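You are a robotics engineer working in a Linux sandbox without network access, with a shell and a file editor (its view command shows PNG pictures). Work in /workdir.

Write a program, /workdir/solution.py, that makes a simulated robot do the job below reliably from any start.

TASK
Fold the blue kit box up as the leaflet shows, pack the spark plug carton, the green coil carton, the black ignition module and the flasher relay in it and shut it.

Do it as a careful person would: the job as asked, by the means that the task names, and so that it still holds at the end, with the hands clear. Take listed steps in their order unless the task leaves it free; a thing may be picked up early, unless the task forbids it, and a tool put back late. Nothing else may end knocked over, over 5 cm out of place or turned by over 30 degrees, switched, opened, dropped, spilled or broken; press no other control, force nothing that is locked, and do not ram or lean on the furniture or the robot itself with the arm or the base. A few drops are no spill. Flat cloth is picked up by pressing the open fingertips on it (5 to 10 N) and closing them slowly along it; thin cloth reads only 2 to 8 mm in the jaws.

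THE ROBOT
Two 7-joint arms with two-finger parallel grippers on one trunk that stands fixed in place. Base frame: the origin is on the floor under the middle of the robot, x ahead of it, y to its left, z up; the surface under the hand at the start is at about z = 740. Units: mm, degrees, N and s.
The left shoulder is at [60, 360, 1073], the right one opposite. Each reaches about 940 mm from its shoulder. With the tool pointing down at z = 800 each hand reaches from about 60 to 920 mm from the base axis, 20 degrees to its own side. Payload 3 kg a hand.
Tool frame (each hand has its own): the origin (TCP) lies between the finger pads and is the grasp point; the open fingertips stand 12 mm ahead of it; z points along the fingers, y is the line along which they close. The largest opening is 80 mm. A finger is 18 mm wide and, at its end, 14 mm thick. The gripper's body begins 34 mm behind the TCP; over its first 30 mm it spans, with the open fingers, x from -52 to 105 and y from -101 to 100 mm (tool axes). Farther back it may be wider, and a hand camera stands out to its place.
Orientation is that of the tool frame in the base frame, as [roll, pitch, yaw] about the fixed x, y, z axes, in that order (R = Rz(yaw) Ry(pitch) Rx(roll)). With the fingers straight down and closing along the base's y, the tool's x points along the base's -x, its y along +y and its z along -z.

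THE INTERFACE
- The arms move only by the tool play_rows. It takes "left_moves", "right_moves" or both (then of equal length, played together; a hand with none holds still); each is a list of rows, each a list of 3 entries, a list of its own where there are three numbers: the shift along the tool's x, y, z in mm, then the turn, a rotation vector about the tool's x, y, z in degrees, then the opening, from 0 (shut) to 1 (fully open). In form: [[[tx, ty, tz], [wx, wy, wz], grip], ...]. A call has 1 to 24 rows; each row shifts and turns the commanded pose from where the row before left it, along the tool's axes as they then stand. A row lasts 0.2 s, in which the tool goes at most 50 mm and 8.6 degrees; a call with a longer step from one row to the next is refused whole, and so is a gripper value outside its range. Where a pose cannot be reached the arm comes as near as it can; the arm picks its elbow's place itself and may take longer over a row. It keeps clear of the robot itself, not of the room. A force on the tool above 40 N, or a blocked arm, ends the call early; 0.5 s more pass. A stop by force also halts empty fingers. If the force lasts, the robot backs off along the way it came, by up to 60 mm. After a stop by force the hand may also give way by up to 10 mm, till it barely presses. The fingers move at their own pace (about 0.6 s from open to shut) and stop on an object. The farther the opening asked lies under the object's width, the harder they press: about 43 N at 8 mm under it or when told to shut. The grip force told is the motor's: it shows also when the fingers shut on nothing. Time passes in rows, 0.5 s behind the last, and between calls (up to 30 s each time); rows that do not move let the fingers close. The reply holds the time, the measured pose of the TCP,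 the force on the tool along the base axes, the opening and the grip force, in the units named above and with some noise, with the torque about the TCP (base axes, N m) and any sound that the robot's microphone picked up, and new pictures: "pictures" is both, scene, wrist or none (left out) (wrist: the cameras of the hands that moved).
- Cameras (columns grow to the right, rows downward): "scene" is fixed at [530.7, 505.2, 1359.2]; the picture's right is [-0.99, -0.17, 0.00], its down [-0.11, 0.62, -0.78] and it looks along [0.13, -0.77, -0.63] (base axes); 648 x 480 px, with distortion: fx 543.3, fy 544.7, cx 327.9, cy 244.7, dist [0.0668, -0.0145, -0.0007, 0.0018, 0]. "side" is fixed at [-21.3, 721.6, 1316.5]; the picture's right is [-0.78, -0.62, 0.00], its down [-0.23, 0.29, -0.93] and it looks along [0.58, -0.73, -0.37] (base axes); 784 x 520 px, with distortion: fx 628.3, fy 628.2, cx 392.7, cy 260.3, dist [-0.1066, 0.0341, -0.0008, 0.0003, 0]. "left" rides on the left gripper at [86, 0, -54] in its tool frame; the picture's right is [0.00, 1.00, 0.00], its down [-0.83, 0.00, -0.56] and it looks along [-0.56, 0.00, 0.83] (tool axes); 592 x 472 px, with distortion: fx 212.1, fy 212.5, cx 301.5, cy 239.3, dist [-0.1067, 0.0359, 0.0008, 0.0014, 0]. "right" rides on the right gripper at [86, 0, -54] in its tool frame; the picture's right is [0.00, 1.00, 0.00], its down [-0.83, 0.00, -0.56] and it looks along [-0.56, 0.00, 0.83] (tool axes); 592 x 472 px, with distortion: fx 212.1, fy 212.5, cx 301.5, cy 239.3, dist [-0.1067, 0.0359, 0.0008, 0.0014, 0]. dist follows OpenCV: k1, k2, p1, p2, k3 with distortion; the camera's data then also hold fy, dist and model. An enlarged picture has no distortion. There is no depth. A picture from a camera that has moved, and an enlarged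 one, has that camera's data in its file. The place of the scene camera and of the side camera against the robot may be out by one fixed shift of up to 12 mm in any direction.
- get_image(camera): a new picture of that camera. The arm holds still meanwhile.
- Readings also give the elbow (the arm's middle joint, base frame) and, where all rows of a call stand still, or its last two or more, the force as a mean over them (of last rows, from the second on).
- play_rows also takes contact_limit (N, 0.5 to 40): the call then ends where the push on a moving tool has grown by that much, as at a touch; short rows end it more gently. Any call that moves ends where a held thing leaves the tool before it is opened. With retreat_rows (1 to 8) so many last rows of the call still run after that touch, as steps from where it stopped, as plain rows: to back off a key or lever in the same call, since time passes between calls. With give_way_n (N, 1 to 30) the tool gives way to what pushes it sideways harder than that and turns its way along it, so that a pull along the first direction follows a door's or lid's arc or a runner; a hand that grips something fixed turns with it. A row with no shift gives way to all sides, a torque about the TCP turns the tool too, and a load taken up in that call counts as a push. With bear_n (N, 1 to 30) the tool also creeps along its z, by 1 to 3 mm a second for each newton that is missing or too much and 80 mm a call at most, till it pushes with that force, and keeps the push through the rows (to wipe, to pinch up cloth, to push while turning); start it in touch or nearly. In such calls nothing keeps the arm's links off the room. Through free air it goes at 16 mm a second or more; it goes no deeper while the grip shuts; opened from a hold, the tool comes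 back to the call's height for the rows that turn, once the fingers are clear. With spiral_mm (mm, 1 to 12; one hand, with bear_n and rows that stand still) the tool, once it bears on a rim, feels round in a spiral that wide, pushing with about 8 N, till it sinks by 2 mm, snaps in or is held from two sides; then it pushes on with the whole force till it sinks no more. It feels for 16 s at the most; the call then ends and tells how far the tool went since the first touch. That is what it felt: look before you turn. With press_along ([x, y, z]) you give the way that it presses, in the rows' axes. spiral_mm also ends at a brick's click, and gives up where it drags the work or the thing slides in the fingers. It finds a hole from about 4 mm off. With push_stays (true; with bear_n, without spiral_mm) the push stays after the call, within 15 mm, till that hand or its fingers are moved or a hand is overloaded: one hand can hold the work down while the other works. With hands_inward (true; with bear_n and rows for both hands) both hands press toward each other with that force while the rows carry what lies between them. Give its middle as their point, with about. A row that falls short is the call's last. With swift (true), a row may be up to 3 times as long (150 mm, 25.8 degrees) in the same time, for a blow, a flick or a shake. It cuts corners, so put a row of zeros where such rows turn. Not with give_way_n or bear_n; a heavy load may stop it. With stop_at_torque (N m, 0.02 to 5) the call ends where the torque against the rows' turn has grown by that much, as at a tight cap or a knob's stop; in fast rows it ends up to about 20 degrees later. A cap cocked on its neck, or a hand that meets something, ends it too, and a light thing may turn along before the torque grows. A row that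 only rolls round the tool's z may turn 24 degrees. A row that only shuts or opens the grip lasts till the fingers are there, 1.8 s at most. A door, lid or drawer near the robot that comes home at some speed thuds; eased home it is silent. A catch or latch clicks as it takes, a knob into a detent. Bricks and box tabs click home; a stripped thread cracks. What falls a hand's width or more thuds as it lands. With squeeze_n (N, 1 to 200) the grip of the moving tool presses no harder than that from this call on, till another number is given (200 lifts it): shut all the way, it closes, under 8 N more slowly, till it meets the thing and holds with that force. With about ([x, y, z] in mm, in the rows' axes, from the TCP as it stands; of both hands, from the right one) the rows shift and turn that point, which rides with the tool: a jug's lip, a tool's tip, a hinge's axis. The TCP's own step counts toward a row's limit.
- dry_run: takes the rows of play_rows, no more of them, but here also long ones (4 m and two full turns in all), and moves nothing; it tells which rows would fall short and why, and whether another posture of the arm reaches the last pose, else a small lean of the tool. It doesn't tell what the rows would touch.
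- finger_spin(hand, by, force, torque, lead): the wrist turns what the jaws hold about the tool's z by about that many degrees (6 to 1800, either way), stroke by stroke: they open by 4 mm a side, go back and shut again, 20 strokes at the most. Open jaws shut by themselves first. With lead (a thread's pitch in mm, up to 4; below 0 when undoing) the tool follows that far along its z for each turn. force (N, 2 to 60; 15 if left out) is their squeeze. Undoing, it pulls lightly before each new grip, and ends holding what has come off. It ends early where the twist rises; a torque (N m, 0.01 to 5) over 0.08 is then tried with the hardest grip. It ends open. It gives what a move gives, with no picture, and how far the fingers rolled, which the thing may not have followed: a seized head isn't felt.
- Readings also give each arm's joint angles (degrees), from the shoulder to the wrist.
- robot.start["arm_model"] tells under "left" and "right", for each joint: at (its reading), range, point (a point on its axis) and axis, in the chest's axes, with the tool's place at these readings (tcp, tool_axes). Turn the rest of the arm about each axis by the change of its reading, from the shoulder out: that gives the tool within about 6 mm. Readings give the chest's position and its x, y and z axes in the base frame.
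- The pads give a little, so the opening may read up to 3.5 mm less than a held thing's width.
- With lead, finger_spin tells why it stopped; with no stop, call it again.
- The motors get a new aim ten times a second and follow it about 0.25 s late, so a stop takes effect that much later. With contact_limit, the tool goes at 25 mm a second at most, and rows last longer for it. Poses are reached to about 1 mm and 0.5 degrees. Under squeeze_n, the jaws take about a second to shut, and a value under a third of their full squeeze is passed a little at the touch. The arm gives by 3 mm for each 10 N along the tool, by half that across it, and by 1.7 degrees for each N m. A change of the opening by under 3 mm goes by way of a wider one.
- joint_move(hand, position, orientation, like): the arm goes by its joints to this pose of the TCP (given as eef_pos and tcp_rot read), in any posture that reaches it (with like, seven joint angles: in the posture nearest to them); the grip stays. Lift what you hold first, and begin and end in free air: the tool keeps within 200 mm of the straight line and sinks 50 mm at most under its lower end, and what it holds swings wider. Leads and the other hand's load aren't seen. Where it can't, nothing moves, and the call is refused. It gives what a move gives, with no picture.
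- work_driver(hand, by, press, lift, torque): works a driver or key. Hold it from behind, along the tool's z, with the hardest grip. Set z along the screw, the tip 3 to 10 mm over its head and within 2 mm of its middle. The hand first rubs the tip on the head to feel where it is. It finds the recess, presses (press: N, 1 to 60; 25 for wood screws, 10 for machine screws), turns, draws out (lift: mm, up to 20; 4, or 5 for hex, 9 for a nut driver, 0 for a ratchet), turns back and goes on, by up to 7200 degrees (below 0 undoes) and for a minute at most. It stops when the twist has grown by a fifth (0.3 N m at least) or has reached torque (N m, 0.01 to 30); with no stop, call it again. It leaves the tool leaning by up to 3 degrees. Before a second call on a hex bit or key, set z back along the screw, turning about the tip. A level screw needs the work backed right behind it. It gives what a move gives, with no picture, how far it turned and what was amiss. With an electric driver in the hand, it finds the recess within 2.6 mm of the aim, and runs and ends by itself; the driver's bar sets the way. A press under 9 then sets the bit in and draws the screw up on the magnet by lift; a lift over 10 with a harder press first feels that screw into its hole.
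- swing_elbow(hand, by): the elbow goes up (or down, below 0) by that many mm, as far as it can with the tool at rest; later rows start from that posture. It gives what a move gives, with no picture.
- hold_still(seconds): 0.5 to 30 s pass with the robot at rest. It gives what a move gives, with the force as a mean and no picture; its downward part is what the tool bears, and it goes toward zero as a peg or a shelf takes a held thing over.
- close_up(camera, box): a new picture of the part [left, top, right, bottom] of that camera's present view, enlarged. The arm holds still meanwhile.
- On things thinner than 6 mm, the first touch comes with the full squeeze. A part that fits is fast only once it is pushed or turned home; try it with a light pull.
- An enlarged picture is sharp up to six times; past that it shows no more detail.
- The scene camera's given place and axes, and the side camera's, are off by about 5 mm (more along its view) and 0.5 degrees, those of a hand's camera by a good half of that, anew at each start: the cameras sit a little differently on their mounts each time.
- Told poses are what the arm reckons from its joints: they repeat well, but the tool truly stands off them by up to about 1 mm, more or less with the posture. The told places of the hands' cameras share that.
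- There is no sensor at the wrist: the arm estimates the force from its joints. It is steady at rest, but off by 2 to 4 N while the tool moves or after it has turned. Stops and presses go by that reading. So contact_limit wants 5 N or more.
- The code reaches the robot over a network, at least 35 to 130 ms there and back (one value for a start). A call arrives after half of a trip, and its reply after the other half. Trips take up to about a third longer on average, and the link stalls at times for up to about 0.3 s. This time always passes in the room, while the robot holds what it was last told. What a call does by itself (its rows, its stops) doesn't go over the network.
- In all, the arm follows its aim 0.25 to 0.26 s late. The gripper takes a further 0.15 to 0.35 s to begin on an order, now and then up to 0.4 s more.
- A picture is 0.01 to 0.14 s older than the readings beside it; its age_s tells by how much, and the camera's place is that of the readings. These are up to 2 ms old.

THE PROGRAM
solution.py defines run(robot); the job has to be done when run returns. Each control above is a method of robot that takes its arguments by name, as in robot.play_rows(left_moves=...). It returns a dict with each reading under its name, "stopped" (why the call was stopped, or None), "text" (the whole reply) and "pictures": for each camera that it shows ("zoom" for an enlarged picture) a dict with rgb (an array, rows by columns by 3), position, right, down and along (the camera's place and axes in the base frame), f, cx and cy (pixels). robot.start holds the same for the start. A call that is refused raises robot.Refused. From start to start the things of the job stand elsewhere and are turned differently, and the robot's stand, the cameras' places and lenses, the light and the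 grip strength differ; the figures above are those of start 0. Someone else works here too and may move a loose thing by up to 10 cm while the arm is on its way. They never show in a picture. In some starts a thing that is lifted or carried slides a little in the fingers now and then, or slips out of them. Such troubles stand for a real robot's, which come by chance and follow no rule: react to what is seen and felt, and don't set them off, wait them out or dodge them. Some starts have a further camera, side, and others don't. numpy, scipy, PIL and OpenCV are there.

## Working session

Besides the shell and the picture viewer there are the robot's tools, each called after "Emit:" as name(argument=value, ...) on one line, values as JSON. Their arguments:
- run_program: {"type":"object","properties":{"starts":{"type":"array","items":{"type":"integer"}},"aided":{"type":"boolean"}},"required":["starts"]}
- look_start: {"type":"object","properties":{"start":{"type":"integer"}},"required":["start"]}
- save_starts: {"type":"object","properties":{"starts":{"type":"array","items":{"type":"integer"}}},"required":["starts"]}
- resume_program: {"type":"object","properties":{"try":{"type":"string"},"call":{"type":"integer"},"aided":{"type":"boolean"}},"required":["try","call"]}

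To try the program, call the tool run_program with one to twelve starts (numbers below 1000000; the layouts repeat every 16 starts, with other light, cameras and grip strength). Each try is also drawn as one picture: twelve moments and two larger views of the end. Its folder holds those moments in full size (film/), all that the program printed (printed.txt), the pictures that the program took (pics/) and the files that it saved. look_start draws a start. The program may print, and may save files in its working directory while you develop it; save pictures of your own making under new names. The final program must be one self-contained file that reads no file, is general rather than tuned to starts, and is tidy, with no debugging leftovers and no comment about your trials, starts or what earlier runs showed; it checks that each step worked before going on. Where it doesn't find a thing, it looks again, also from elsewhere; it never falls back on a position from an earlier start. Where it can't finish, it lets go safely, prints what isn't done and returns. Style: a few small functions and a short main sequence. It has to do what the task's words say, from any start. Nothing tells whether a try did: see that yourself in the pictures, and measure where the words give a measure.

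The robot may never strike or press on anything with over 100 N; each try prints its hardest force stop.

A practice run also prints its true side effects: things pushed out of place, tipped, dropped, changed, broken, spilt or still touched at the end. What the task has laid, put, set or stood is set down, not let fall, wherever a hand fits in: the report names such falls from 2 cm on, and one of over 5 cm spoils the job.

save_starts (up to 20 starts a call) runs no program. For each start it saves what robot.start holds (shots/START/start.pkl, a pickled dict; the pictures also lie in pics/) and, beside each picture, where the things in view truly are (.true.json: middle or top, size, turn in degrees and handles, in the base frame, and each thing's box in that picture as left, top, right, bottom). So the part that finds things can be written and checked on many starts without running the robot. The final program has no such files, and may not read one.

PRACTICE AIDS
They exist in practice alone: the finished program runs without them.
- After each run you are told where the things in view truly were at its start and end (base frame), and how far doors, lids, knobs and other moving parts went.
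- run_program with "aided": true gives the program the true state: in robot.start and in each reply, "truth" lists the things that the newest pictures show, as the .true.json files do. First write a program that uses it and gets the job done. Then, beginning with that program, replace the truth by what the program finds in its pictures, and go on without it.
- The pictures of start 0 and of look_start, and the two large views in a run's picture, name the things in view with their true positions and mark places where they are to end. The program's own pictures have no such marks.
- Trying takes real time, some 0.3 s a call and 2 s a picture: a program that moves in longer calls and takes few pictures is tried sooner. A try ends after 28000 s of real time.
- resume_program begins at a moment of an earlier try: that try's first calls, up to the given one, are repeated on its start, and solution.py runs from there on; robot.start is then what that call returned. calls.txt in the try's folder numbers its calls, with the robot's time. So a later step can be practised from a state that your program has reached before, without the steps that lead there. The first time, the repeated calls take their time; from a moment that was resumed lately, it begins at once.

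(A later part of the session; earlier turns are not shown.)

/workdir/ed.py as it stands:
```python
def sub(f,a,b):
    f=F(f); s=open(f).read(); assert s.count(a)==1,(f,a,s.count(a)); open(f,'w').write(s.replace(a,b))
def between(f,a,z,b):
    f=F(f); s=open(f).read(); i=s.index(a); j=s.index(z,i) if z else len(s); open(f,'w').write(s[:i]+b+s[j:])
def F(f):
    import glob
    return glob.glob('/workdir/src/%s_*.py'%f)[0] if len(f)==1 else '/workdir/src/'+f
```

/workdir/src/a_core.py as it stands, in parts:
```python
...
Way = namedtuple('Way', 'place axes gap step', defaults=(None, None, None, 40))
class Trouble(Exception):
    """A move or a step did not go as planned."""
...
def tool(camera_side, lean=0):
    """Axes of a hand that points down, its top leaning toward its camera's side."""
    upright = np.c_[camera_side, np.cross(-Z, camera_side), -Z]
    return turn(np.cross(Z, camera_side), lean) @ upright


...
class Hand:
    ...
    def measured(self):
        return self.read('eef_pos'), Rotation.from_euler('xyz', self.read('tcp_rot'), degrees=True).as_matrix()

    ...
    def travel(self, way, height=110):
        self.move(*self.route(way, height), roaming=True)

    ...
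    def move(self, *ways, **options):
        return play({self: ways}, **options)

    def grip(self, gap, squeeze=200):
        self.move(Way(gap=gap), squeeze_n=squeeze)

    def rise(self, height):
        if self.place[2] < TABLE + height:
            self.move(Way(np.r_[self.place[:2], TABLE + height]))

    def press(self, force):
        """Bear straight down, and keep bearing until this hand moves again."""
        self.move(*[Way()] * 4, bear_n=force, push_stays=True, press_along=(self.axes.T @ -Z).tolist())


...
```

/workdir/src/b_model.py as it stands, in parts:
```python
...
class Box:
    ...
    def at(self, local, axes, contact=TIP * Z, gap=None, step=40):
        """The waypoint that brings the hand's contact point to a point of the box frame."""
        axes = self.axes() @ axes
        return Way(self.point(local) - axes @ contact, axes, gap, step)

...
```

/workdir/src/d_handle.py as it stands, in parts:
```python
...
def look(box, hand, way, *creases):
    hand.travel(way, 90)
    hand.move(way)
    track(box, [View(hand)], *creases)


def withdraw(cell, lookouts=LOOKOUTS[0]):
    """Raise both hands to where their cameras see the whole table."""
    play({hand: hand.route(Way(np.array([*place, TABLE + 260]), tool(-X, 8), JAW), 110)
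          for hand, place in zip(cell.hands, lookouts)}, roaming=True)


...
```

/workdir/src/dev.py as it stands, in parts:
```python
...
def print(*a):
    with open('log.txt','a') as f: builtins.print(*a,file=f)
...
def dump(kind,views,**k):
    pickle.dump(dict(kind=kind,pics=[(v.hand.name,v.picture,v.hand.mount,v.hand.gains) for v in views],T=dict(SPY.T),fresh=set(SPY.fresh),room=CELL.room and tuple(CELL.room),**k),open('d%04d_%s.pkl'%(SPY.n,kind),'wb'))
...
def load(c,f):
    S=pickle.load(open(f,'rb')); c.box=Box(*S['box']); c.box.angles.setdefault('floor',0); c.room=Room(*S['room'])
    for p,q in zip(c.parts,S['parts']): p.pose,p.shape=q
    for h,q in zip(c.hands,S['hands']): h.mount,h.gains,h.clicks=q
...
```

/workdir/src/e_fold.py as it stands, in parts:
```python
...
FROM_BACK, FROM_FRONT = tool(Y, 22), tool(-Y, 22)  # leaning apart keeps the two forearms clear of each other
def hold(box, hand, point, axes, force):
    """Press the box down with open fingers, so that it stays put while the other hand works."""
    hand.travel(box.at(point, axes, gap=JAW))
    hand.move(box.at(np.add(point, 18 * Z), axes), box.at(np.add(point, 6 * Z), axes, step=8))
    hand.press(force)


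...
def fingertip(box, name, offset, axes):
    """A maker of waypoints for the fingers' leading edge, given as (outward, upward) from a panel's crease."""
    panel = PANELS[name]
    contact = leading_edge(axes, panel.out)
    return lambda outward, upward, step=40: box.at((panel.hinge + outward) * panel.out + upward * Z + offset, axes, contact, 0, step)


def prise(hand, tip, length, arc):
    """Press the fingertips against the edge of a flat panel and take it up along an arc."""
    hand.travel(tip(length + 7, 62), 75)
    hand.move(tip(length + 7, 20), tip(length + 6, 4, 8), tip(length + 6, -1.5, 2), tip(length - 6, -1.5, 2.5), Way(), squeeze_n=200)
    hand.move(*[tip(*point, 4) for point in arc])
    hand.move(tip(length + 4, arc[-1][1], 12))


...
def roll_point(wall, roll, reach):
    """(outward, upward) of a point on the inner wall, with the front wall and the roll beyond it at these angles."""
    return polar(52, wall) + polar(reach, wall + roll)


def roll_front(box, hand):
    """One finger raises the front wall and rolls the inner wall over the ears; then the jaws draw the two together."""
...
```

```bash
cd /workdir && sed -n '215,250p' runs/069_start9/calls.txt | cut -c1-200; grep -n . runs/069_start9/arms.txt | sed -n '125,160p' | cut -c1-150; grep -A3 -B3 '#15[6-9]\|#16' runs/069_start9/log.txt | cut -c1-200
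```

```text
215 402.0 s play_rows
216 403.6 s play_rows
217 405.4 s play_rows
218 407.2 s play_rows
219 408.2 s joint_move
220 409.0 s play_rows
221 414.4 s play_rows
222 419.8 s play_rows
223 422.2 s play_rows
224 423.8 s play_rows
225 425.3 s play_rows
226 426.9 s play_rows
227 428.5 s play_rows
228 430.1 s play_rows
229 435.7 s play_rows
230 437.5 s play_rows
231 438.9 s play_rows
232 440.0 s play_rows
233 441.2 s play_rows
234 442.9 s play_rows
235 444.9 s play_rows
236 446.2 s play_rows
237 448.2 s play_rows
238 450.3 s play_rows
239 452.4 s joint_move
240 454.8 s joint_move
241 456.8 s play_rows
242 457.9 s joint_move
243 460.0 s play_rows
244 461.4 s joint_move
245 462.2 s play_rows
246 462.9 s play_rows
247 463.0 s get_image
248 464.1 s get_image
125:144 76 hand/plate door 218 p [605  22 839] [ 334  345 1249] [ -9  46  46 103 -43  49  57] [ 542 -221  753] [ 241 -193 1288] [ 52  35 -29 131  46  
126:145 23 plate/plate door 218 p [606 -44 800] [ 352  298 1203] [  1  55  42  92 -45  51  61] [ 542 -221  753] [ 242 -194 1288] [ 52  35 -29 131  46 
127:146 12 hand/hand door 218 p [605 -45 778] [ 358  297 1189] [  1  57  41  91 -47  50  62] [ 542 -221  753] [ 241 -194 1287] [ 52  35 -29 131  46  2
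128:147 13 hand/hand door 218 p [605 -43 778] [ 358  298 1190] [  1  57  42  91 -47  49  62] [ 542 -221  753] [ 241 -194 1287] [ 52  35 -29 131  46  2
129:148 15 hand/hand door 218 p [605 -40 778] [ 358  300 1191] [  0  57  42  92 -47  49  62] [ 542 -221  753] [ 241 -194 1287] [ 52  35 -29 131  46  2
130:149 15 hand/hand door 218 p [604 -39 778] [ 357  301 1192] [  0  57  42  93 -47  49  62] [ 542 -220  753] [ 241 -194 1287] [ 52  35 -29 131  46  2
131:150 16 hand/hand door 218 p [604 -38 779] [ 358  304 1194] [  0  57  42  93 -47  48  61] [ 542 -220  753] [ 241 -194 1287] [ 52  35 -29 131  46  2
132:151 17 hand/hand door 218 p [604 -35 780] [ 358  302 1195] [  0  56  42  93 -47  49  61] [ 543 -219  753] [ 241 -193 1288] [ 52  35 -29 131  46  2
133:152 17 hand/hand door 218 p [604 -35 780] [ 356  302 1195] [  0  56  42  93 -47  49  61] [ 543 -219  753] [ 241 -193 1288] [ 52  35 -29 131  46  2
134:153 16 hand/hand door 218 p [604 -35 780] [ 356  303 1195] [  0  56  42  93 -47  49  62] [ 543 -219  753] [ 241 -193 1288] [ 52  35 -29 131  46  2
135:154 13 hand/hand door 218 p [606 -35 763] [ 359  298 1185] [  1  58  40  92 -47  48  62] [ 543 -219  753] [ 241 -193 1288] [ 52  35 -29 131  46  2
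136:155 13 hand/hand door 218 p [605 -35 764] [ 359  298 1185] [  1  58  40  92 -48  48  62] [ 543 -219  753] [ 241 -193 1288] [ 52  35 -29 131  46  2
137:156 14 hand/hand door 218 p [606 -35 764] [ 359  298 1185] [  1  58  40  92 -48  48  62] [ 543 -219  753] [ 241 -193 1288] [ 51  35 -29 131  46  2
138:157 26 plate/plate door 218 p [605 -43 824] [ 345  301 1219] [  0  52  43  93 -43  52  60] [ 543 -219  753] [ 241 -193 1288] [ 51  35 -29 131  46 
139:158 25 plate/plate door 218 p [605 -43 809] [ 351  302 1208] [  0  54  43  93 -45  51  61] [ 543 -219  753] [ 241 -193 1288] [ 51  35 -29 131  46 
140:159 23 plate/plate door 218 p [606 -44 805] [ 352  300 1206] [  0  54  43  92 -45  51  61] [ 543 -219  753] [ 241 -193 1288] [ 51  35 -29 130  46 
141:160 180 hand/hand door 123 p [594  79 919] [ 275  379 1317] [-23  31  54 115 -37  47  52] [ 559 -307  904] [ 171 -289 1371] [ 64  12 -56 138  18  
142:161 404 hand/plate door 34 p [584 201 994] [ 166  381 1380] [-59   9  77 129 -17  42  29] [ 584 -420  989] [ 137 -378 1389] [ 61  -1 -68 134  -1  
143:162 401 hand/plate door 34 j [583 199 999] [ 192  463 1353] [-66  27  88 127 -40  50  45] [ 584 -420  989] [ 136 -378 1390] [ 61  -1 -68 134  -1  
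144:163 375 hand/plate door 168 j [583 199 999] [ 192  463 1353] [-66  27  88 127 -40  50  45] [ 582 -420 1000] [ 151 -244 1364] [ 86  23 -94 132  35 
145:164 349 hand/plate door 168 p [587 127 950] [ 257  487 1300] [-52  40  77 126 -52  42  19] [ 582 -420 1000] [ 151 -244 1364] [ 86  23 -94 132  35 
146:165 350 hand/plate door 168 j [587 128 950] [ 237  441 1335] [-48  29  71 127 -37  34  10] [ 582 -419 1000] [ 151 -244 1364] [ 86  23 -94 132  35 
147:166 311 knob/plate door 168 p [592  42 890] [ 323  458 1239] [-36  52  66 117 -49  36 -27] [ 582 -420 1000] [ 151 -244 1364] [ 85  23 -94 132  35 
148:167 310 knob/plate door 168 j [592  41 891] [ 299  400 1292] [-25  38  54 119 -23  27 -43] [ 582 -420 1000] [ 151 -244 1364] [ 86  23 -94 132  35 
149:168 302 knob/plate door 168 p [594  27 881] [ 313  400 1275] [-24  42  54 117 -25  29 -49] [ 582 -420 1000] [ 151 -244 1364] [ 86  23 -94 132  35 
150:169 304 knob/plate door 168 p [593  27 881] [ 313  400 1275] [-24  42  54 117 -25  29 -49] [ 582 -420 1000] [ 151 -244 1364] [ 85  23 -94 132  35 
    CLOSE #149 15 hand/hand door 218
    CLOSE #154 13 hand/hand door 218
    CLOSE #155 13 hand/hand door 218
    CLOSE #156 14 hand/hand door 218
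    drift #160 l [-0.2 -1.3  5.8]
    drift #160 r [-0.6  0.9  9.7]
  #170 t=463 box l [ 595.2 -106.8  179.9] err [ 1.2  2.2 -0.1] FW=91/90 WT=96/73 IW=90/106 NS=92/89 NFE=86/90 NBE=-14/-21 FS=90/89 FFE=89/90 FBE=-16
#170 Traceback (most recent call last):
  File "solution.py", line 1259, in once
```

```bash
cd /workdir && cat mx xlib.py x1.py
```

```text
#!/bin/bash
# mx experiment_file : builds solution.py with an experiment (defines exp(c))
cd /workdir; cat src/[a-f]_*.py src/arms.py src/dev.py xlib.py $1 > solution.py
cat >> solution.py <<'F'
def run(robot):
    global SPY,CELL
    SPY=Spy(robot); CELL=c=Cell(SPY)
    try: exp(c)
    except Exception: print(traceback.format_exc()[-700:])
F
python3 -c "import solution"
def tp(c,cams=('right',)):
    for k in cams: SPY.get_image(camera=k)
    t=SPY.T['blue kit box']; return np.r_[t['centre'][:2],t['yaw']%360]
def rep(c,h,tag,cams=('left','right')):
    p=tp(c,cams); print(tag,'#%d'%SPY.n,'d',(h.read('eef_pos')-h.place)@c.box.axes(),'F',h.read('ft_force')@c.box.axes(),'w',h.read('width'),p,' '.join('%s=%.0f'%(SHORT[n],SPY.fresh[n]['now']) for n in PANELS if n in SPY.fresh and abs(SPY.fresh[n]['now'])>3))
def exp(c):
    load(c,'/workdir/runs/065_start9/state4.pkl'); hand=c.left; box=c.box; box.pose=np.array([595,-104.9,180.]); hand.gap=30
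    def finger(outward, upward, step=6, gap=30):
        return box.at((-12, -74.5 - outward, upward), tool(X), (0, -gap / 2 - 14, TIP), gap, step)
    for wall, roll in ((70, 30), (80, 30), (90, 30), (90, 50), (90, 70), (90, 90)):
        hand.move(finger(*roll_point(wall, roll, 40) + (0, (roll - 30) / 15))); rep(c,hand,(wall,roll))
    for z in (50,45,40,35,26):
        hand.move(finger(-41,z,4)); rep(c,hand,z)
```

```bash
cd /workdir && cat > x1.py <<'E'
def exp(c):
    load(c,'/workdir/runs/069_start9/state4.pkl'); hand=c.left; box=c.box; box.pose=np.array([593.5,-106.8,179.9]); hand.gap=16
    rep(c,hand,'start')
    def P(z,gap,y=-71.5): return box.at((-12,y,z),tool(X),gap=gap,step=3)
    for z in (12,):
        hand.move(P(z,16)); rep(c,hand,z)
    hand.grip(0,15); rep(c,hand,'pinch')
    for z in (10,8,7,6,5,4):
        with suppress(Slip): hand.move(P(z,0))
        rep(c,hand,z)
    hand.grip(16); rep(c,hand,'open')
    hand.rise(90); rep(c,hand,'up')
E
./mx x1.py
```

```text
(no output)
```

Emit:
resume_program(try="069_start9", call=230, aided=true)

```text
start 9: the program ran to its end; ended at 451 s after 32 calls; force stops 0; side effects: kit box is still touched; kit box lid is still touched; picture: runs/070_start9/film.png
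truly, at the start (base frame, mm): blue kit box middle [667.0, -218.0, 741.0], turned -6.0 degrees; spark plug carton middle [727.0, -511.0, 752.0], turned -112.0 degrees; blue kit box inside top [667.0, -217.0, 742.0], turned -6.0 degrees; green coil carton middle [570.0, -546.0, 762.0], turned -95.0 degrees; black ignition module middle [673.0, 182.0, 751.0], turned -128.0 degrees; flasher relay middle [547.0, 131.0, 760.0], turned -85.0 degrees; blue kit box lid flap middle [695.0, 71.0, 741.0], turned to 0.0 degrees (shut 90.0, open 0.0); blue kit box left lid wing middle [584.0, -8.0, 741.0], turned to 0.0 degrees (shut 90.0, open 0.0); blue kit box lid middle [686.0, -22.0, 741.0], turned to 0.0 degrees (shut 90.0, open 0.0); blue kit box left front ear middle [546.0, -308.0, 741.0], turned to -0.0 degrees (shut 90.0, open 0.0); blue kit box left back ear middle [566.0, -108.0, 741.0], turned to 0.0 degrees (shut 90.0, open 0.0); blue kit box inner wall middle [652.0, -375.0, 741.0], turned to -0.0 degrees (shut 90.0, open 0.0); blue kit box wall top middle [654.0, -347.0, 741.0], turned to -0.0 degrees (shut 90.0, open 0.0); blue kit box right lid wing middle [789.0, -28.0, 741.0], turned to 0.0 degrees (shut 90.0, open 0.0); blue kit box back wall middle [677.0, -118.0, 741.0], turned to -0.0 degrees (shut 90.0, open 0.0); blue kit box left side middle [555.0, -207.0, 741.0], turned to -0.0 degrees (shut 90.0, open 0.0)
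truly, at the end (base frame, mm): blue kit box middle [594.0, -108.0, 741.0], turned -180.0 degrees; spark plug carton middle [726.0, -551.0, 752.0], turned 90.0 degrees; blue kit box inside top [594.0, -109.0, 742.0], turned -180.0 degrees; green coil carton middle [570.0, -546.0, 762.0], turned -95.0 degrees; black ignition module middle [673.0, 182.0, 751.0], turned -128.0 degrees; flasher relay middle [543.0, 190.0, 760.0], turned -56.0 degrees; blue kit box wall top middle [594.0, -35.0, 793.0], turned to 83.9 degrees (shut 90.0, open 0.0); blue kit box right back ear middle [499.0, -207.0, 766.0], turned to -21.1 degrees (shut 90.0, open 0.0); blue kit box back wall middle [595.0, -209.0, 741.0], turned to 0.1 degrees (shut 90.0, open 0.0); blue kit box inner wall middle [594.0, -38.0, 768.0], turned to 95.3 degrees (shut 90.0, open 0.0); blue kit box front wall middle [594.0, -33.0, 767.0], turned to 89.5 degrees (shut 90.0, open 0.0); blue kit box left front ear middle [651.0, -35.0, 767.0], turned to 89.6 degrees (shut 90.0, open 0.0); blue kit box right front ear middle [537.0, -36.0, 767.0], turned to 89.6 degrees (shut 90.0, open 0.0); blue kit box lid middle [596.0, -306.0, 741.0], turned to -0.0 degrees (shut 90.0, open 0.0); blue kit box right lid wing middle [493.0, -310.0, 741.0], turned to 0.4 degrees (shut 90.0, open 0.0); blue kit box right side middle [508.0, -109.0, 767.0], turned to 89.0 degrees (shut 90.0, open 0.0)
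truly, parts that move: blue kit box lid flap turns from 90 (shut) to 0 (open) degrees: 0 at the start, 0 to 0.1 on the way, 0.1 at the end; blue kit box left lid wing turns from 90 (shut) to 0 (open) degrees: 0 at the start, 0 to 0.3 on the way, 0.3 at the end; blue kit box lid turns from 90 (shut) to 0 (open) degrees: 0 at the start, 0 to 4.5 on the way, -0 at the end; blue kit box left front ear turns from 90 (shut) to 0 (open) degrees: -0 at the start, -36.2 to 154.1 on the way, 89.6 at the end; blue kit box left back ear turns from 90 (shut) to 0 (open) degrees: 0 at the start, -36.1 to 0.2 on the way, -17 at the end; blue kit box inner wall turns from 90 (shut) to 0 (open) degrees: -0 at the start, -0.2 to 106.2 on the way, 95.3 at the end; blue kit box wall top turns from 90 (shut) to 0 (open) degrees: -0 at the start, -0.5 to 102.2 on the way, 83.9 at the end; blue kit box right lid wing turns from 90 (shut) to 0 (open) degrees: 0 at the start, 0 to 0.4 on the way, 0.4 at the end
```

```bash
cd /workdir && ./lg 220 'drift|parts fl|CLOSE'
```

```text
/workdir/runs/070_start9
start #2 d [0. 0. 0.] F [ 0.  -1.1  0.3] w 16.4 [ 594. -108.  180.] FW=90 WT=73 IW=105 NFE=90 NBE=-21 FS=89 FFE=90
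12 #5 d [-1.1 -2.5 -2.5] F [-0.7 -1.6 -0.7] w 16.4 [ 594. -108.  180.] FW=90 WT=73 IW=105 NFE=90 NBE=-21 FS=89 FFE=90
pinch #8 d [-1.  -0.5 -2.6] F [-1.8  3.6 -1.1] w 6.3 [ 594. -108.  181.] FW=90 WT=77 IW=103 NFE=90 NBE=-21 FS=89 FFE=90
10 #11 d [-1.  -0.5 -0.6] F [-0.1  2.   1.8] w 6.3 [ 594. -108.  181.] FW=90 WT=77 IW=103 NFE=90 NBE=-21 FS=89 FFE=90
8 #14 d [-1.  -0.5  1.4] F [2.  1.2 6. ] w 6.3 [ 594. -108.  181.] FW=90 WT=77 IW=103 NFE=90 NBE=-21 FS=89 FFE=90
7 #17 d [-1.1 -0.5  2.4] F [ 3.1 -0.2  8.2] w 6.3 [ 594. -108.  181.] FW=90 WT=78 IW=103 NFE=90 NBE=-21 FS=89 FFE=90
6 #20 d [-1.1 -0.5  3.3] F [ 4.  -1.5 10.3] w 6.3 [ 594. -108.  180.] FW=90 WT=78 IW=102 NFE=90 NBE=-21 FS=89 FFE=90
    #21 t=446 None [] l [606.8 -34.8 761.7] F[-4.4  2.3 12.4] w6.3
5 #23 d [-1.2 -0.5  4.2] F [ 4.4 -2.3 12.4] w 6.3 [ 594. -108.  180.] FW=90 WT=80 IW=101 NFE=90 NBE=-21 FS=89 FFE=90
    #24 t=447 None [] l [606.9 -34.7 761.3] F[-6.3  1.9 14. ] w6.3
4 #26 d [-1.3 -0.6  4.8] F [ 6.3 -1.9 14. ] w 6.3 [ 594. -108.  180.] FW=90 WT=84 IW=97 NFE=90 NBE=-21 FS=89 FFE=90
open #29 d [-1.8 -0.5  5. ] F [-0.6 -1.1 -0.8] w 16.4 [ 594. -108.  180.] FW=90 WT=84 IW=95 NFE=90 NBE=-21 FS=89 FFE=90
up #32 d [-1.3 -2.9 -3.4] F [-1.2 -2.  -1.4] w 16.4 [ 594. -108.  180.] FW=90 WT=84 IW=95 NS=89 NFE=90 NBE=-21 FFE=90
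```

```bash
cd /workdir && cat > x1.py <<'E'
def exp(c):
    load(c,'/workdir/runs/069_start9/state4.pkl'); hand=c.left; box=c.box; box.pose=np.array([593.5,-106.8,179.9]); hand.gap=16
    def P(z,gap,y=-71.5,step=3): return box.at((-12,y,z),tool(X),gap=gap,step=step)
    hand.rise(85); hand.place,hand.axes=hand.measured()
    hand.move(P(64,0,-63,20),*[Way()]*4); rep(c,hand,'start')
    for z in (57,55,53,51,49,47,45):
        hand.move(P(z,0,-63)); rep(c,hand,z)
    hand.rise(90); rep(c,hand,'up')
E
./mx x1.py
```

```text
(no output)
```

Emit:
resume_program(try="069_start9", call=230, aided=true)

```text
start 9: the program ran to its end; ended at 449 s after 28 calls; force stops 0; side effects: kit box is still touched; kit box lid is still touched; picture: runs/071_start9/film.png
truly, at the start (base frame, mm): blue kit box middle [667.0, -218.0, 741.0], turned -6.0 degrees; spark plug carton middle [727.0, -511.0, 752.0], turned -112.0 degrees; blue kit box inside top [667.0, -217.0, 742.0], turned -6.0 degrees; green coil carton middle [570.0, -546.0, 762.0], turned -95.0 degrees; black ignition module middle [673.0, 182.0, 751.0], turned -128.0 degrees; flasher relay middle [547.0, 131.0, 760.0], turned -85.0 degrees; blue kit box lid flap middle [695.0, 71.0, 741.0], turned to 0.0 degrees (shut 90.0, open 0.0); blue kit box left lid wing middle [584.0, -8.0, 741.0], turned to 0.0 degrees (shut 90.0, open 0.0); blue kit box lid middle [686.0, -22.0, 741.0], turned to 0.0 degrees (shut 90.0, open 0.0); blue kit box left front ear middle [546.0, -308.0, 741.0], turned to -0.0 degrees (shut 90.0, open 0.0); blue kit box left back ear middle [566.0, -108.0, 741.0], turned to 0.0 degrees (shut 90.0, open 0.0); blue kit box inner wall middle [652.0, -375.0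, 741.0], turned to -0.0 degrees (shut 90.0, open 0.0); blue kit box wall top middle [654.0, -347.0, 741.0], turned to -0.0 degrees (shut 90.0, open 0.0); blue kit box right lid wing middle [789.0, -28.0, 741.0], turned to 0.0 degrees (shut 90.0, open 0.0); blue kit box back wall middle [677.0, -118.0, 741.0], turned to -0.0 degrees (shut 90.0, open 0.0); blue kit box left side middle [555.0, -207.0, 741.0], turned to -0.0 degrees (shut 90.0, open 0.0)
truly, at the end (base frame, mm): blue kit box middle [595.0, -108.0, 741.0], turned -180.0 degrees; spark plug carton middle [726.0, -551.0, 752.0], turned 90.0 degrees; blue kit box inside top [595.0, -110.0, 742.0], turned -180.0 degrees; green coil carton middle [570.0, -546.0, 762.0], turned -95.0 degrees; black ignition module middle [673.0, 182.0, 751.0], turned -128.0 degrees; flasher relay middle [543.0, 190.0, 760.0], turned -56.0 degrees; blue kit box wall top middle [594.0, -36.0, 794.0], turned to 73.3 degrees (shut 90.0, open 0.0); blue kit box right back ear middle [498.0, -207.0, 766.0], turned to -21.2 degrees (shut 90.0, open 0.0); blue kit box back wall middle [595.0, -209.0, 741.0], turned to 0.1 degrees (shut 90.0, open 0.0); blue kit box inner wall middle [594.0, -39.0, 769.0], turned to 105.1 degrees (shut 90.0, open 0.0); blue kit box front wall middle [594.0, -34.0, 767.0], turned to 89.6 degrees (shut 90.0, open 0.0); blue kit box right front ear middle [537.0, -36.0, 767.0], turned to 89.6 degrees (shut 90.0, open 0.0); blue kit box lid middle [596.0, -306.0, 741.0], turned to -0.0 degrees (shut 90.0, open 0.0); blue kit box right lid wing middle [493.0, -310.0, 741.0], turned to 0.4 degrees (shut 90.0, open 0.0); blue kit box right side middle [508.0, -109.0, 767.0], turned to 88.7 degrees (shut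 90.0, open 0.0); blue kit box left side middle [681.0, -108.0, 767.0], turned to 88.7 degrees (shut 90.0, open 0.0)
truly, parts that move: blue kit box lid flap turns from 90 (shut) to 0 (open) degrees: 0 at the start, 0 to 0 on the way, 0 at the end; blue kit box left lid wing turns from 90 (shut) to 0 (open) degrees: 0 at the start, 0 to 0 on the way, 0 at the end; blue kit box lid turns from 90 (shut) to 0 (open) degrees: 0 at the start, 0 to 0 on the way, -0 at the end; blue kit box left front ear turns from 90 (shut) to 0 (open) degrees: -0 at the start, -0 to -0 on the way, -0 at the end; blue kit box left back ear turns from 90 (shut) to 0 (open) degrees: 0 at the start, 0 to 0 on the way, 0 at the end; blue kit box inner wall turns from 90 (shut) to 0 (open) degrees: -0 at the start, -0 to 105.7 on the way, 105.1 at the end; blue kit box wall top turns from 90 (shut) to 0 (open) degrees: -0 at the start, -0 to 73.3 on the way, 73.3 at the end; blue kit box right lid wing turns from 90 (shut) to 0 (open) degrees: 0 at the start, 0 to 0.4 on the way, 0.4 at the end
```

```bash
cd /workdir && ./lg 220 'drift|parts fl|CLOSE'
```

```text
/workdir/runs/071_start9
start #4 d [-0.3 -0.3  0.3] F [-0.8 -1.8 -0.9] w 0.0 [ 594. -108.  180.] FW=90 WT=73 IW=105 NS=89 NFE=90 NBE=-21 FS=89
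57 #7 d [-0.3  0.6  0.2] F [ 0.1 -0.4 -1.9] w 0.0 [ 594. -108.  180.] FW=90 WT=73 IW=105 NS=89 NFE=90 NBE=-21 FS=89
55 #10 d [-0.1  0.5  0.5] F [-0.2 -1.9 -1.1] w 0.0 [ 594. -108.  180.] FW=90 WT=73 IW=105 NS=89 NFE=90 NBE=-21 FS=89
53 #13 d [-0.1  0.4  0.9] F [ 3.3 -1.9  2.6] w 0.0 [ 594. -108.  180.] FW=90 WT=73 IW=105 NS=89 NFE=90 NBE=-21 FS=89
51 #16 d [-0.2  0.4  2.6] F [-0.1 -2.1  4.2] w 0.0 [ 594. -108.  180.] FW=90 WT=73 IW=105 NS=89 NFE=90 NBE=-21 FS=89
49 #19 d [-0.3  0.5  4.3] F [ 0.5 -3.   8.1] w 0.0 [ 595. -108.  180.] FW=90 WT=73 IW=106 NS=89 NFE=90 NBE=-21 FS=89
47 #22 d [-0.3  0.6  6. ] F [ 1.6 -4.   9.6] w 0.0 [ 595. -108.  180.] FW=90 WT=73 IW=106 NS=89 NFE=90 NBE=-21 FS=89
    #23 t=447 None [] l [605.8 -44.6 805.1] F[-5.8  1.4 13.2] w0.0
45 #25 d [-0.2  0.8  7.6] F [ 5.8 -1.4 13.2] w 0.0 [ 595. -108.  180.] FW=90 WT=73 IW=106 NS=89 NFE=90 NBE=-21 FS=89
up #28 d [-0.1 -0.3 -0.2] F [-0.8 -2.8 -1.5] w 0.0 [ 595. -108.  180.] FW=90 WT=73 IW=105 NS=89 NFE=90 NBE=-21 FS=89
```

```bash
cd /workdir && cat > x1.py <<'E'
def exp(c):
    load(c,'/workdir/runs/069_start9/state4.pkl'); hand=c.left; box=c.box; box.pose=np.array([593.5,-106.8,179.9]); hand.gap=16
    print(hand.place); SPY.verbose=True
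    def P(z,gap,y=-71.5,step=3): return box.at((-12,y,z),tool(X),gap=gap,step=step)
    hand.move(P(15,16)); rep(c,hand,15)
    hand.grip(0,15); rep(c,hand,'pinch')
    with suppress(Slip): hand.press(20)
    rep(c,hand,'press')
    hand.grip(24); rep(c,hand,'open')
    hand.rise(90); rep(c,hand,'up')
E
./mx x1.py
```

```text
(no output)
```

Emit:
resume_program(try="069_start9", call=230, aided=true)

```text
start 9: the program ran to its end; ended at 445 s after 15 calls; force stops 0; side effects: kit box is still touched; kit box lid is still touched; picture: runs/072_start9/film.png
truly, at the start (base frame, mm): blue kit box middle [667.0, -218.0, 741.0], turned -6.0 degrees; spark plug carton middle [727.0, -511.0, 752.0], turned -112.0 degrees; blue kit box inside top [667.0, -217.0, 742.0], turned -6.0 degrees; green coil carton middle [570.0, -546.0, 762.0], turned -95.0 degrees; black ignition module middle [673.0, 182.0, 751.0], turned -128.0 degrees; flasher relay middle [547.0, 131.0, 760.0], turned -85.0 degrees; blue kit box lid flap middle [695.0, 71.0, 741.0], turned to 0.0 degrees (shut 90.0, open 0.0); blue kit box left lid wing middle [584.0, -8.0, 741.0], turned to 0.0 degrees (shut 90.0, open 0.0); blue kit box lid middle [686.0, -22.0, 741.0], turned to 0.0 degrees (shut 90.0, open 0.0); blue kit box left front ear middle [546.0, -308.0, 741.0], turned to -0.0 degrees (shut 90.0, open 0.0); blue kit box left back ear middle [566.0, -108.0, 741.0], turned to 0.0 degrees (shut 90.0, open 0.0); blue kit box inner wall middle [652.0, -375.0, 741.0], turned to -0.0 degrees (shut 90.0, open 0.0); blue kit box wall top middle [654.0, -347.0, 741.0], turned to -0.0 degrees (shut 90.0, open 0.0); blue kit box right lid wing middle [789.0, -28.0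, 741.0], turned to 0.0 degrees (shut 90.0, open 0.0); blue kit box back wall middle [677.0, -118.0, 741.0], turned to -0.0 degrees (shut 90.0, open 0.0); blue kit box left side middle [555.0, -207.0, 741.0], turned to -0.0 degrees (shut 90.0, open 0.0)
truly, at the end (base frame, mm): blue kit box middle [594.0, -108.0, 741.0], turned -180.0 degrees; spark plug carton middle [726.0, -551.0, 752.0], turned 90.0 degrees; blue kit box inside top [594.0, -109.0, 742.0], turned -180.0 degrees; green coil carton middle [570.0, -546.0, 762.0], turned -95.0 degrees; black ignition module middle [673.0, 182.0, 751.0], turned -128.0 degrees; flasher relay middle [543.0, 190.0, 760.0], turned -56.0 degrees; blue kit box wall top middle [594.0, -35.0, 793.0], turned to 90.4 degrees (shut 90.0, open 0.0); blue kit box right back ear middle [499.0, -207.0, 766.0], turned to -21.2 degrees (shut 90.0, open 0.0); blue kit box front wall middle [594.0, -33.0, 767.0], turned to 89.5 degrees (shut 90.0, open 0.0); blue kit box inner wall middle [594.0, -38.0, 767.0], turned to 88.8 degrees (shut 90.0, open 0.0); blue kit box back wall middle [595.0, -209.0, 741.0], turned to 0.1 degrees (shut 90.0, open 0.0); blue kit box right front ear middle [537.0, -36.0, 767.0], turned to 89.6 degrees (shut 90.0, open 0.0); blue kit box lid middle [596.0, -306.0, 741.0], turned to -0.0 degrees (shut 90.0, open 0.0); blue kit box right lid wing middle [493.0, -310.0, 741.0], turned to 0.6 degrees (shut 90.0, open 0.0); blue kit box left side middle [681.0, -107.0, 767.0], turned to 89.3 degrees (shut 90.0, open 0.0); blue kit box right side middle [508.0, -109.0, 767.0], turned to 89.3 degrees (shut 90.0, open 0.0)
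truly, parts that move: blue kit box lid flap turns from 90 (shut) to 0 (open) degrees: 0 at the start, 0 to 0 on the way, 0 at the end; blue kit box left lid wing turns from 90 (shut) to 0 (open) degrees: 0 at the start, 0 to 0 on the way, 0 at the end; blue kit box lid turns from 90 (shut) to 0 (open) degrees: 0 at the start, 0 to 0 on the way, -0 at the end; blue kit box left front ear turns from 90 (shut) to 0 (open) degrees: -0 at the start, -0 to -0 on the way, -0 at the end; blue kit box left back ear turns from 90 (shut) to 0 (open) degrees: 0 at the start, -16.9 to 0 on the way, -16.9 at the end; blue kit box inner wall turns from 90 (shut) to 0 (open) degrees: -0 at the start, -0 to 105.3 on the way, 88.8 at the end; blue kit box wall top turns from 90 (shut) to 0 (open) degrees: -0 at the start, -0 to 90.5 on the way, 90.4 at the end; blue kit box right lid wing turns from 90 (shut) to 0 (open) degrees: 0 at the start, 0 to 0.6 on the way, 0.6 at the end
```

```bash
cd /workdir && ./lg 320 'drift|parts fl|CLOSE'
```

```text
/workdir/runs/072_start9
[604.4 -35.2 780.7]
    #1 t=439 None [] l [607.3 -33.1 764.9] F[ 2.6  1.3 -1.3] w16.4
15 #3 d [-1.7 -2.2 -2.6] F [-2.6 -1.3 -1.3] w 16.4 [ 594. -108.  180.] FW=90 WT=73 IW=105 NS=89 NBE=-21 FS=89 FBE=-17
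    #4 t=441 None [] l [606.5 -34.9 765.3] F[ 0.5 -3.7 -0.9] w6.3
pinch #6 d [-0.9 -0.4 -2.2] F [-0.5  3.7 -0.9] w 6.3 [ 594. -108.  180.] FW=90 WT=78 IW=102 NS=89 NBE=-21 FS=89 FBE=-17
    #7 t=443 None ['heard: click, click'] l [607.1 -34.9 762.9] F[-4.7  3.1 17.4] w6.3
press #9 d [0. 0. 0.] F [ 4.7 -3.1 17.4] w 6.3 [ 594. -108.  180.] FW=90 WT=88 IW=92 NS=89 NBE=-21 FS=89 FBE=-17
    #10 t=444 None [] l [607.5 -34.8 759.3] F[-3.3  3.1 11.8] w24.6
open #12 d [-0.4 -0.1 -3.6] F [ 3.3 -3.1 11.8] w 24.6 [ 594. -108.  180.] FW=90 WT=90 IW=89 NS=89 NFE=90 NBE=-21 FS=89
    #13 t=445 None [] l [607.2 -32.9 819.8] F[ 2.2  2.2 -1.1] w24.6
up #15 d [ -0.1  -2.  -10.2] F [-2.2 -2.2 -1.1] w 24.6 [ 594. -108.  180.] FW=90 WT=90 IW=89 NS=89 NFE=90 NBE=-21 FS=89
```

```bash
cd /workdir && python3 - <<'E'
from ed import *
between('e','''    hand.grip(0, 40)
    hand.grip(16)''','def hold_front_wall','''    hand.grip(0, 40)
    hand.grip(16)


def fold_front(cell):
    """Fold the double front wall, pinch it low down and press its tabs into their slots."""
    box, hand = cell.box, cell.left
    creases, lookout = ('front wall', 'wall top', 'inner wall'), ((0, -130, 130), FROM_FRONT)
    hold(box, cell.right, (52, 113, 0), tool(X), 25)
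    look(box, hand, box.at(*lookout), *creases)
    folded, pinch = sum(box.angles[name] for name in creases), box.at((-12, -71.5, 13), tool(X), gap=16, step=4)
    if folded < 20:
        arc = [roll_point(*angles, 50.5) for angles in ((1, 6), (3, 14), (7, 20), (12, 22), (20, 22), (28, 20), (36, 18), (44, 16))]
        prise(hand, fingertip(box, 'front wall', -12 * X, tool(-Y, -4)), 108.5, arc)
    if folded < 245:
        roll_front(box, hand)
    else:
        hand.travel(pinch, 85)
    box.angles.update(dict.fromkeys(creases, 90))
    hand.move(pinch)
    hand.grip(0, squeeze=15)
    with suppress(Slip):
        hand.press(20)
    hand.grip(24)
    withdraw(cell)
    look(box, hand, box.at(*lookout), *creases)
    if hand.clicks < 2 or box.angles['front wall'] < 80:
        raise Trouble('the tabs have not clicked into their slots')


''')
import pickle
S=pickle.load(open('runs/069_start9/state4.pkl','rb')); S['box'][1].update({'front wall':90,'wall top':90,'inner wall':90}); S['hands'][0]=(*S['hands'][0][:2],2)
pickle.dump(S,open('runs/072_start9/state5.pkl','wb'))
E
tail -2 runs/072_start9/calls.txt; python3 fake.py && ./mk 5 99 072_start9
```

```text
244 445.2 s get_image
245 445.3 s get_image
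371 [ 590. -110.  180.] [array([ 582., -154.,   -0.]), array([587., -92., -90.]), array([536., -91.,  60.]), array([ 642., -105.,   90.])]
```

Emit:
resume_program(try="072_start9", call=243, aided=true)

```text
start 9: the program ran to its end; ended at 886 s after 245 calls; force stops 0; side effects: kit box roll is still touched; picture: runs/073_start9/film.png
truly, at the start (base frame, mm): blue kit box middle [667.0, -218.0, 741.0], turned -6.0 degrees; spark plug carton middle [727.0, -511.0, 752.0], turned -112.0 degrees; blue kit box inside top [667.0, -217.0, 742.0], turned -6.0 degrees; green coil carton middle [570.0, -546.0, 762.0], turned -95.0 degrees; black ignition module middle [673.0, 182.0, 751.0], turned -128.0 degrees; flasher relay middle [547.0, 131.0, 760.0], turned -85.0 degrees; blue kit box lid flap middle [695.0, 71.0, 741.0], turned to 0.0 degrees (shut 90.0, open 0.0); blue kit box left lid wing middle [584.0, -8.0, 741.0], turned to 0.0 degrees (shut 90.0, open 0.0); blue kit box lid middle [686.0, -22.0, 741.0], turned to 0.0 degrees (shut 90.0, open 0.0); blue kit box left front ear middle [546.0, -308.0, 741.0], turned to -0.0 degrees (shut 90.0, open 0.0); blue kit box left back ear middle [566.0, -108.0, 741.0], turned to 0.0 degrees (shut 90.0, open 0.0); blue kit box inner wall middle [652.0, -375.0, 741.0], turned to -0.0 degrees (shut 90.0, open 0.0); blue kit box wall top middle [654.0, -347.0, 741.0], turned to -0.0 degrees (shut 90.0, open 0.0); blue kit box right lid wing middle [789.0, -28.0, 741.0], turned to 0.0 degrees (shut 90.0, open 0.0); blue kit box back wall middle [677.0, -118.0, 741.0], turned to -0.0 degrees (shut 90.0, open 0.0); blue kit box left side middle [555.0, -207.0, 741.0], turned to -0.0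 degrees (shut 90.0, open 0.0)
truly, at the end (base frame, mm): blue kit box middle [595.0, -108.0, 741.0], turned -180.0 degrees; spark plug carton middle [588.0, -150.0, 754.0], turned -179.0 degrees; blue kit box inside top [595.0, -110.0, 742.0], turned -180.0 degrees; green coil carton middle [648.0, -102.0, 764.0], turned 1.0 degrees; black ignition module middle [592.0, -87.0, 753.0], turned 90.0 degrees; flasher relay middle [541.0, -88.0, 762.0], turned -20.0 degrees; blue kit box wall top middle [595.0, -36.0, 793.0], turned to 90.5 degrees (shut 90.0, open 0.0); blue kit box front wall middle [595.0, -34.0, 767.0], turned to 89.5 degrees (shut 90.0, open 0.0); blue kit box left side middle [682.0, -108.0, 767.0], turned to 89.3 degrees (shut 90.0, open 0.0); blue kit box right side middle [509.0, -109.0, 767.0], turned to 89.3 degrees (shut 90.0, open 0.0); blue kit box lid flap middle [596.0, -353.0, 865.0], turned to 43.5 degrees (shut 90.0, open 0.0); blue kit box right back ear middle [537.0, -180.0, 767.0], turned to 91.4 degrees (shut 90.0, open 0.0); blue kit box left back ear middle [654.0, -180.0, 767.0], turned to 89.7 degrees (shut 90.0, open 0.0); blue kit box back wall middle [596.0, -205.0, 755.0], turned to 32.8 degrees (shut 90.0, open 0.0); blue kit box lid middle [596.0, -287.0, 807.0], turned to -0.9 degrees (shut 90.0, open 0.0); blue kit box right lid wing middle [513.0, -280.0, 826.0], turned to 89.1 degrees (shut 90.0, open 0.0)
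truly, parts that move: blue kit box lid flap turns from 90 (shut) to 0 (open) degrees: 0 at the start, 0 to 89.8 on the way, 43.5 at the end; blue kit box left lid wing turns from 90 (shut) to 0 (open) degrees: 0 at the start, 0 to 153.4 on the way, 91.3 at the end; blue kit box lid turns from 90 (shut) to 0 (open) degrees: 0 at the start, -0.9 to 13.4 on the way, -0.9 at the end; blue kit box left front ear turns from 90 (shut) to 0 (open) degrees: -0 at the start, -0 to 90.2 on the way, 89.6 at the end; blue kit box left back ear turns from 90 (shut) to 0 (open) degrees: 0 at the start, -16.9 to 150.7 on the way, 89.7 at the end; blue kit box inner wall turns from 90 (shut) to 0 (open) degrees: -0 at the start, -0 to 105.3 on the way, 88.7 at the end; blue kit box wall top turns from 90 (shut) to 0 (open) degrees: -0 at the start, -0 to 90.5 on the way, 90.5 at the end; blue kit box right lid wing turns from 90 (shut) to 0 (open) degrees: 0 at the start, 0 to 149.8 on the way, 89.1 at the end
```

```bash
cd /workdir && ./lg 260 'drift|parts fl'
```

```text
/workdir/runs/073_start9
STEP 5 fold_back_ears #0 t=445 real 0
  #6 t=452 box lr [ 593.5 -106.6  180.3] err [-0.5  1.4  0.3] FW=91/90 WT=91/90 IW=90/89 NS=90 NFE=84 NBE=-21/-21 FS=92 FFE=93 FBE=-18/-17
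  #6 parts ignition[674 182 45]e[1 0 -7] flasher[545 192 15]e[2 2 -4] coil[568 -545 -7]e[-1 1 -2] spark[724 -550 90]e[-2 0 0]
  #18 t=471 box r [ 593.1 -108.7  179.8] err [-0.9  0.3 -0.2] FW=93/90 WT=92/90 IW=90/89 NS=90/89 NFE=84/90 NBE=-22/-21 FS=90/89 FFE=93/90 FBE=-17/-17
  #25 t=496 box r [ 593.5 -108.8  179.8] err [-0.5  0.2 -0.2] FW=93/90 WT=93/90 IW=90/89 NS=90/89 NFE=84/90 NBE=90/92 FS=90/89 FFE=92/90 FBE=-17/-17
  #28 t=499 box r [ 593.4 -109.3  179.8] err [-0.6 -0.3 -0.2] FW=93/90 WT=94/90 IW=90/89 NS=90/89 NFE=84/90 NBE=90/92 FS=90/89 FFE=92/90 FBE=-17/-17
  #35 t=524 box r [ 593.8 -109.   179.4] err [-1.2 -0.  -0.6] FW=92/90 WT=94/90 IW=90/89 NS=89/89 NFE=84/90 NBE=91/92 FS=90/89 FFE=92/90 FBE=91/90
STEP 6 fold_wings_and_flap #35 t=524 real 65
  #43 t=534 box lr [ 594.7 -107.5  180.2] err [0.7 1.5 0.2] FW=91/90 WT=96/90 IW=90/89 NS=87 NFE=82/90 NBE=91/92 FS=92 FFE=92/90 FBE=91
  #43 parts ignition[674 183 42]e[1 1 -9] flasher[546 191 3]e[3 1 0] coil[568 -546 -7]e[-1 0 -2] spark[724 -552 90]e[-1 -1 0]
  #54 t=550 box r [ 594.3 -109.3  180. ] err [-0.7  0.7  0. ] FW=91/90 WT=96 IW=90 NS=88/89 NFE=82 NBE=91/92 FS=92/89 FFE=92 FBE=91/90
  #65 t=584 box r [ 595.4 -109.6  180.4] err [ 0.4  0.4 -0.6] FW=91/90 WT=96 IW=90 NS=88/89 NFE=82 NBE=91/92 NWG=91/89 FS=93/89 FFE=92 FBE=91/90
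  #68 t=587 box r [ 595.4 -109.8  180.3] err [ 0.4  0.2 -0.7] FW=91/90 WT=96 IW=90 NS=89/89 NFE=82 NBE=91/92 NWG=91/89 FS=93/89 FFE=92 FBE=91/90
    #70 t=593 None [] r [ 736.1 -348.9  755.5] F[15.6  5.9  3.9] w0.0
  #79 t=621 box r [ 596.6 -110.5  179.7] err [ 0.6  0.5 -0.3] FW=91/90 WT=96 IW=90 NS=90/89 NFE=82 NBE=91/92 NWG=91/89 FS=93/89 FFE=92 FBE=91/90 FWG=92/91
  #82 t=624 box r [ 596.7 -110.4  179.7] err [ 0.7  0.6 -0.3] FW=91/90 WT=96 IW=90 NS=90/89 NFE=82 NBE=92/92 NWG=91/89 FS=94/89 FFE=92 FBE=91/90 FWG=92/91
    CLOSE #84 12 knob/plate door 187
  #92 t=646 box r [ 596.2 -109.9  179.9] err [ 0.2  0.1 -0.1] FW=91/90 WT=96 IW=90 flap=49/49 NS=91/89 NFE=82 NBE=92/92 NWG=90/89 FS=94/89 FFE=92 FBE=91/90 FWG=93/91
STEP 7 fold_back_wall #92 t=646 real 173
  #97 t=653 box lr [ 595.3 -107.4  180. ] err [0.3 1.6 0. ] FW=91/90 WT=96/90 IW=90/89 flap=48/49 NS=88 NFE=82 NBE=92/91 NWG=96/89 FS=92 FFE=92/90 FBE=93/90 FWG=93/91
  #97 parts ignition[677 180 54]e[5 -2 2] flasher[546 192 0]e[4 2 -4] coil[568 -545 -7]e[-1 1 -2] spark[725 -551 88]e[-1 0 -2]
    CLOSE #109 13 knob/hand door 311
    CLOSE #110 14 knob/hand door 311
  #117 t=704 box r [ 596.5 -109.7  180. ] err [ 0.5  1.3 -0. ] FW=89/90 WT=96/90 IW=90/89 BW=36/35 flap=43/44 NS=91/89 NFE=83/90 NBE=92/91 NWG=96 FS=90/89 FFE=92 FBE=93/90 FWG=90
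STEP 8 pack #117 t=704 real 227
  #126 t=715 box lr [ 594.9 -106.6  179.9] err [-0.1  1.4 -0.1] FW=91/90 WT=97/90 IW=89/89 BW=35/33 flap=43/44 NS=87 NFE=82/90 NBE=92/91 NWG=96/89 FS=91 FFE=92/90 FBE=95 FWG=96/91
  #126 parts ignition[674 184 39]e[1 2 -13] flasher[546 191 12]e[3 1 -6] coil[568 -545 -7]e[-2 0 -2] spark[725 -552 88]e[0 -1 -2]
  #132 parts coil[566 -544 -3]e[-4 1 1] spark[724 -550 88]e[-2 1 -2]
  #137 pick spark plug carton right [ 724.4 -550.1  762. ] roll -92 lean 0 w 23.3
  #147 put spark plug carton [ 586.9 -150.6  763.5]
  #153 t=758 box lr [ 595.3 -106.7  179.9] err [ 0.3  1.3 -0.1] FW=90/90 WT=97/90 IW=89/89 BW=35/33 flap=44/44 NS=88 NFE=84 NBE=91/91 NWG=96/89 FS=92 FFE=92/90 FBE=97/90 FWG=108/91
  #153 parts ignition[676 181 48]e[3 -1 -3] flasher[546 190 0]e[3 0 -4] coil[568 -546 -7]e[-1 0 -2]
  #158 parts ignition[673 183 52]e[0 2 0] flasher[542 192 7]e[0 2 4]
  #163 pick ignition module left [673.5 183.5 762. ] roll 52 lean -0 w 37.6
  #172 put ignition module [592.3 -88.7 763.5]
  #179 t=793 box lr [ 595.2 -106.9  179.9] err [ 0.2  1.1 -0.1] FW=90/90 WT=97/90 IW=88/89 BW=35/33 flap=45/44 NS=86 NFE=81 NBE=92/91 NWG=96/89 FS=92 FFE=92/90 FBE=99 FWG=108/91
  #188 pick flasher relay left [543.5 191.4 762. ] roll -36 lean 0 w 29.8
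  #195 put flasher relay [541.2 -87.9 763.5]
  #199 t=821 box lr [ 595.  -106.6  180. ] err [ 0.   1.4 -0. ] FW=90/90 WT=97/90 IW=88/89 BW=35/33 flap=45/44 NS=86 NFE=81 NBE=92/91 NWG=96/89 FS=91 FFE=92/90 FBE=99 FWG=108/91
  #199 parts coil[568 -546 -7]e[-1 0 -2]
  #205 parts coil[569 -545 -5]e[0 0 0]
  #210 pick coil carton right [ 569.5 -545.6  774. ] roll -95 lean 0 w 43.9
  #220 put coil carton [ 647.  -101.6  775.5]
  #225 t=858 box lr [ 595.1 -106.4  179.9] err [ 0.1  1.6 -0.1] FW=91/90 WT=98/90 IW=88/89 BW=35/33 flap=48/44 NS=88 NFE=83 NBE=93/91 NWG=95/89 FS=91 FFE=92/90 FBE=101/90 FWG=108/91
  #225 parts 
  #229 parts ignition[594 -86 90]e[3 0 0] flasher[535 -86 -7]*e[-6 2 12] coil[650 -102 -1]e[3 -1 -2] spark[590 -151 1]e[2 -2 0]
STEP 9 shut_lid #229 t=864 real 343
  #234 t=870 box lr [ 594.8 -106.5  180. ] err [-0.2  1.5 -0. ] FW=91/90 WT=98/90 IW=87/89 BW=35/33 flap=51/44 NS=89 NFE=84 NBE=93/91 NWG=96/89 FS=91 FFE=92/90 FBE=101 FWG=108/91
  #234 parts 
    #244 t=886 stopped in row 6 (right hand): the arm was blocked ['the right wrist leant on something, up to 66 N', 'stopped in row 6 (right hand): the arm was blocked; the commanded pose is now the measured one'] r [ 593.  -457.3  950.9] F[ 0.9  3.2 -0.9] w0
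#244 0), 200)
    ~~~~~~~~~~~~^^^^^^^^^^^^^^^^^^^^^^^
  File "solution.py", line 119, in travel
    self.move(*self.route(way, height), roaming=True)
    ~~~~~~~~~^^^^^^^^^^^^^^^^^^^^^^^^^^^^^^^^^^^^^^^^
  File "solution.py", line 147, in move
    return play({self: ways}, **options)
  File "solution.py", line 180, in play
    raise (Slip if 'left the tool' in fault else Trouble)(fault)
<run_path>.Trouble: stopped in row 6 (right hand): the arm was blocked; the commanded pose is now the measured one
```

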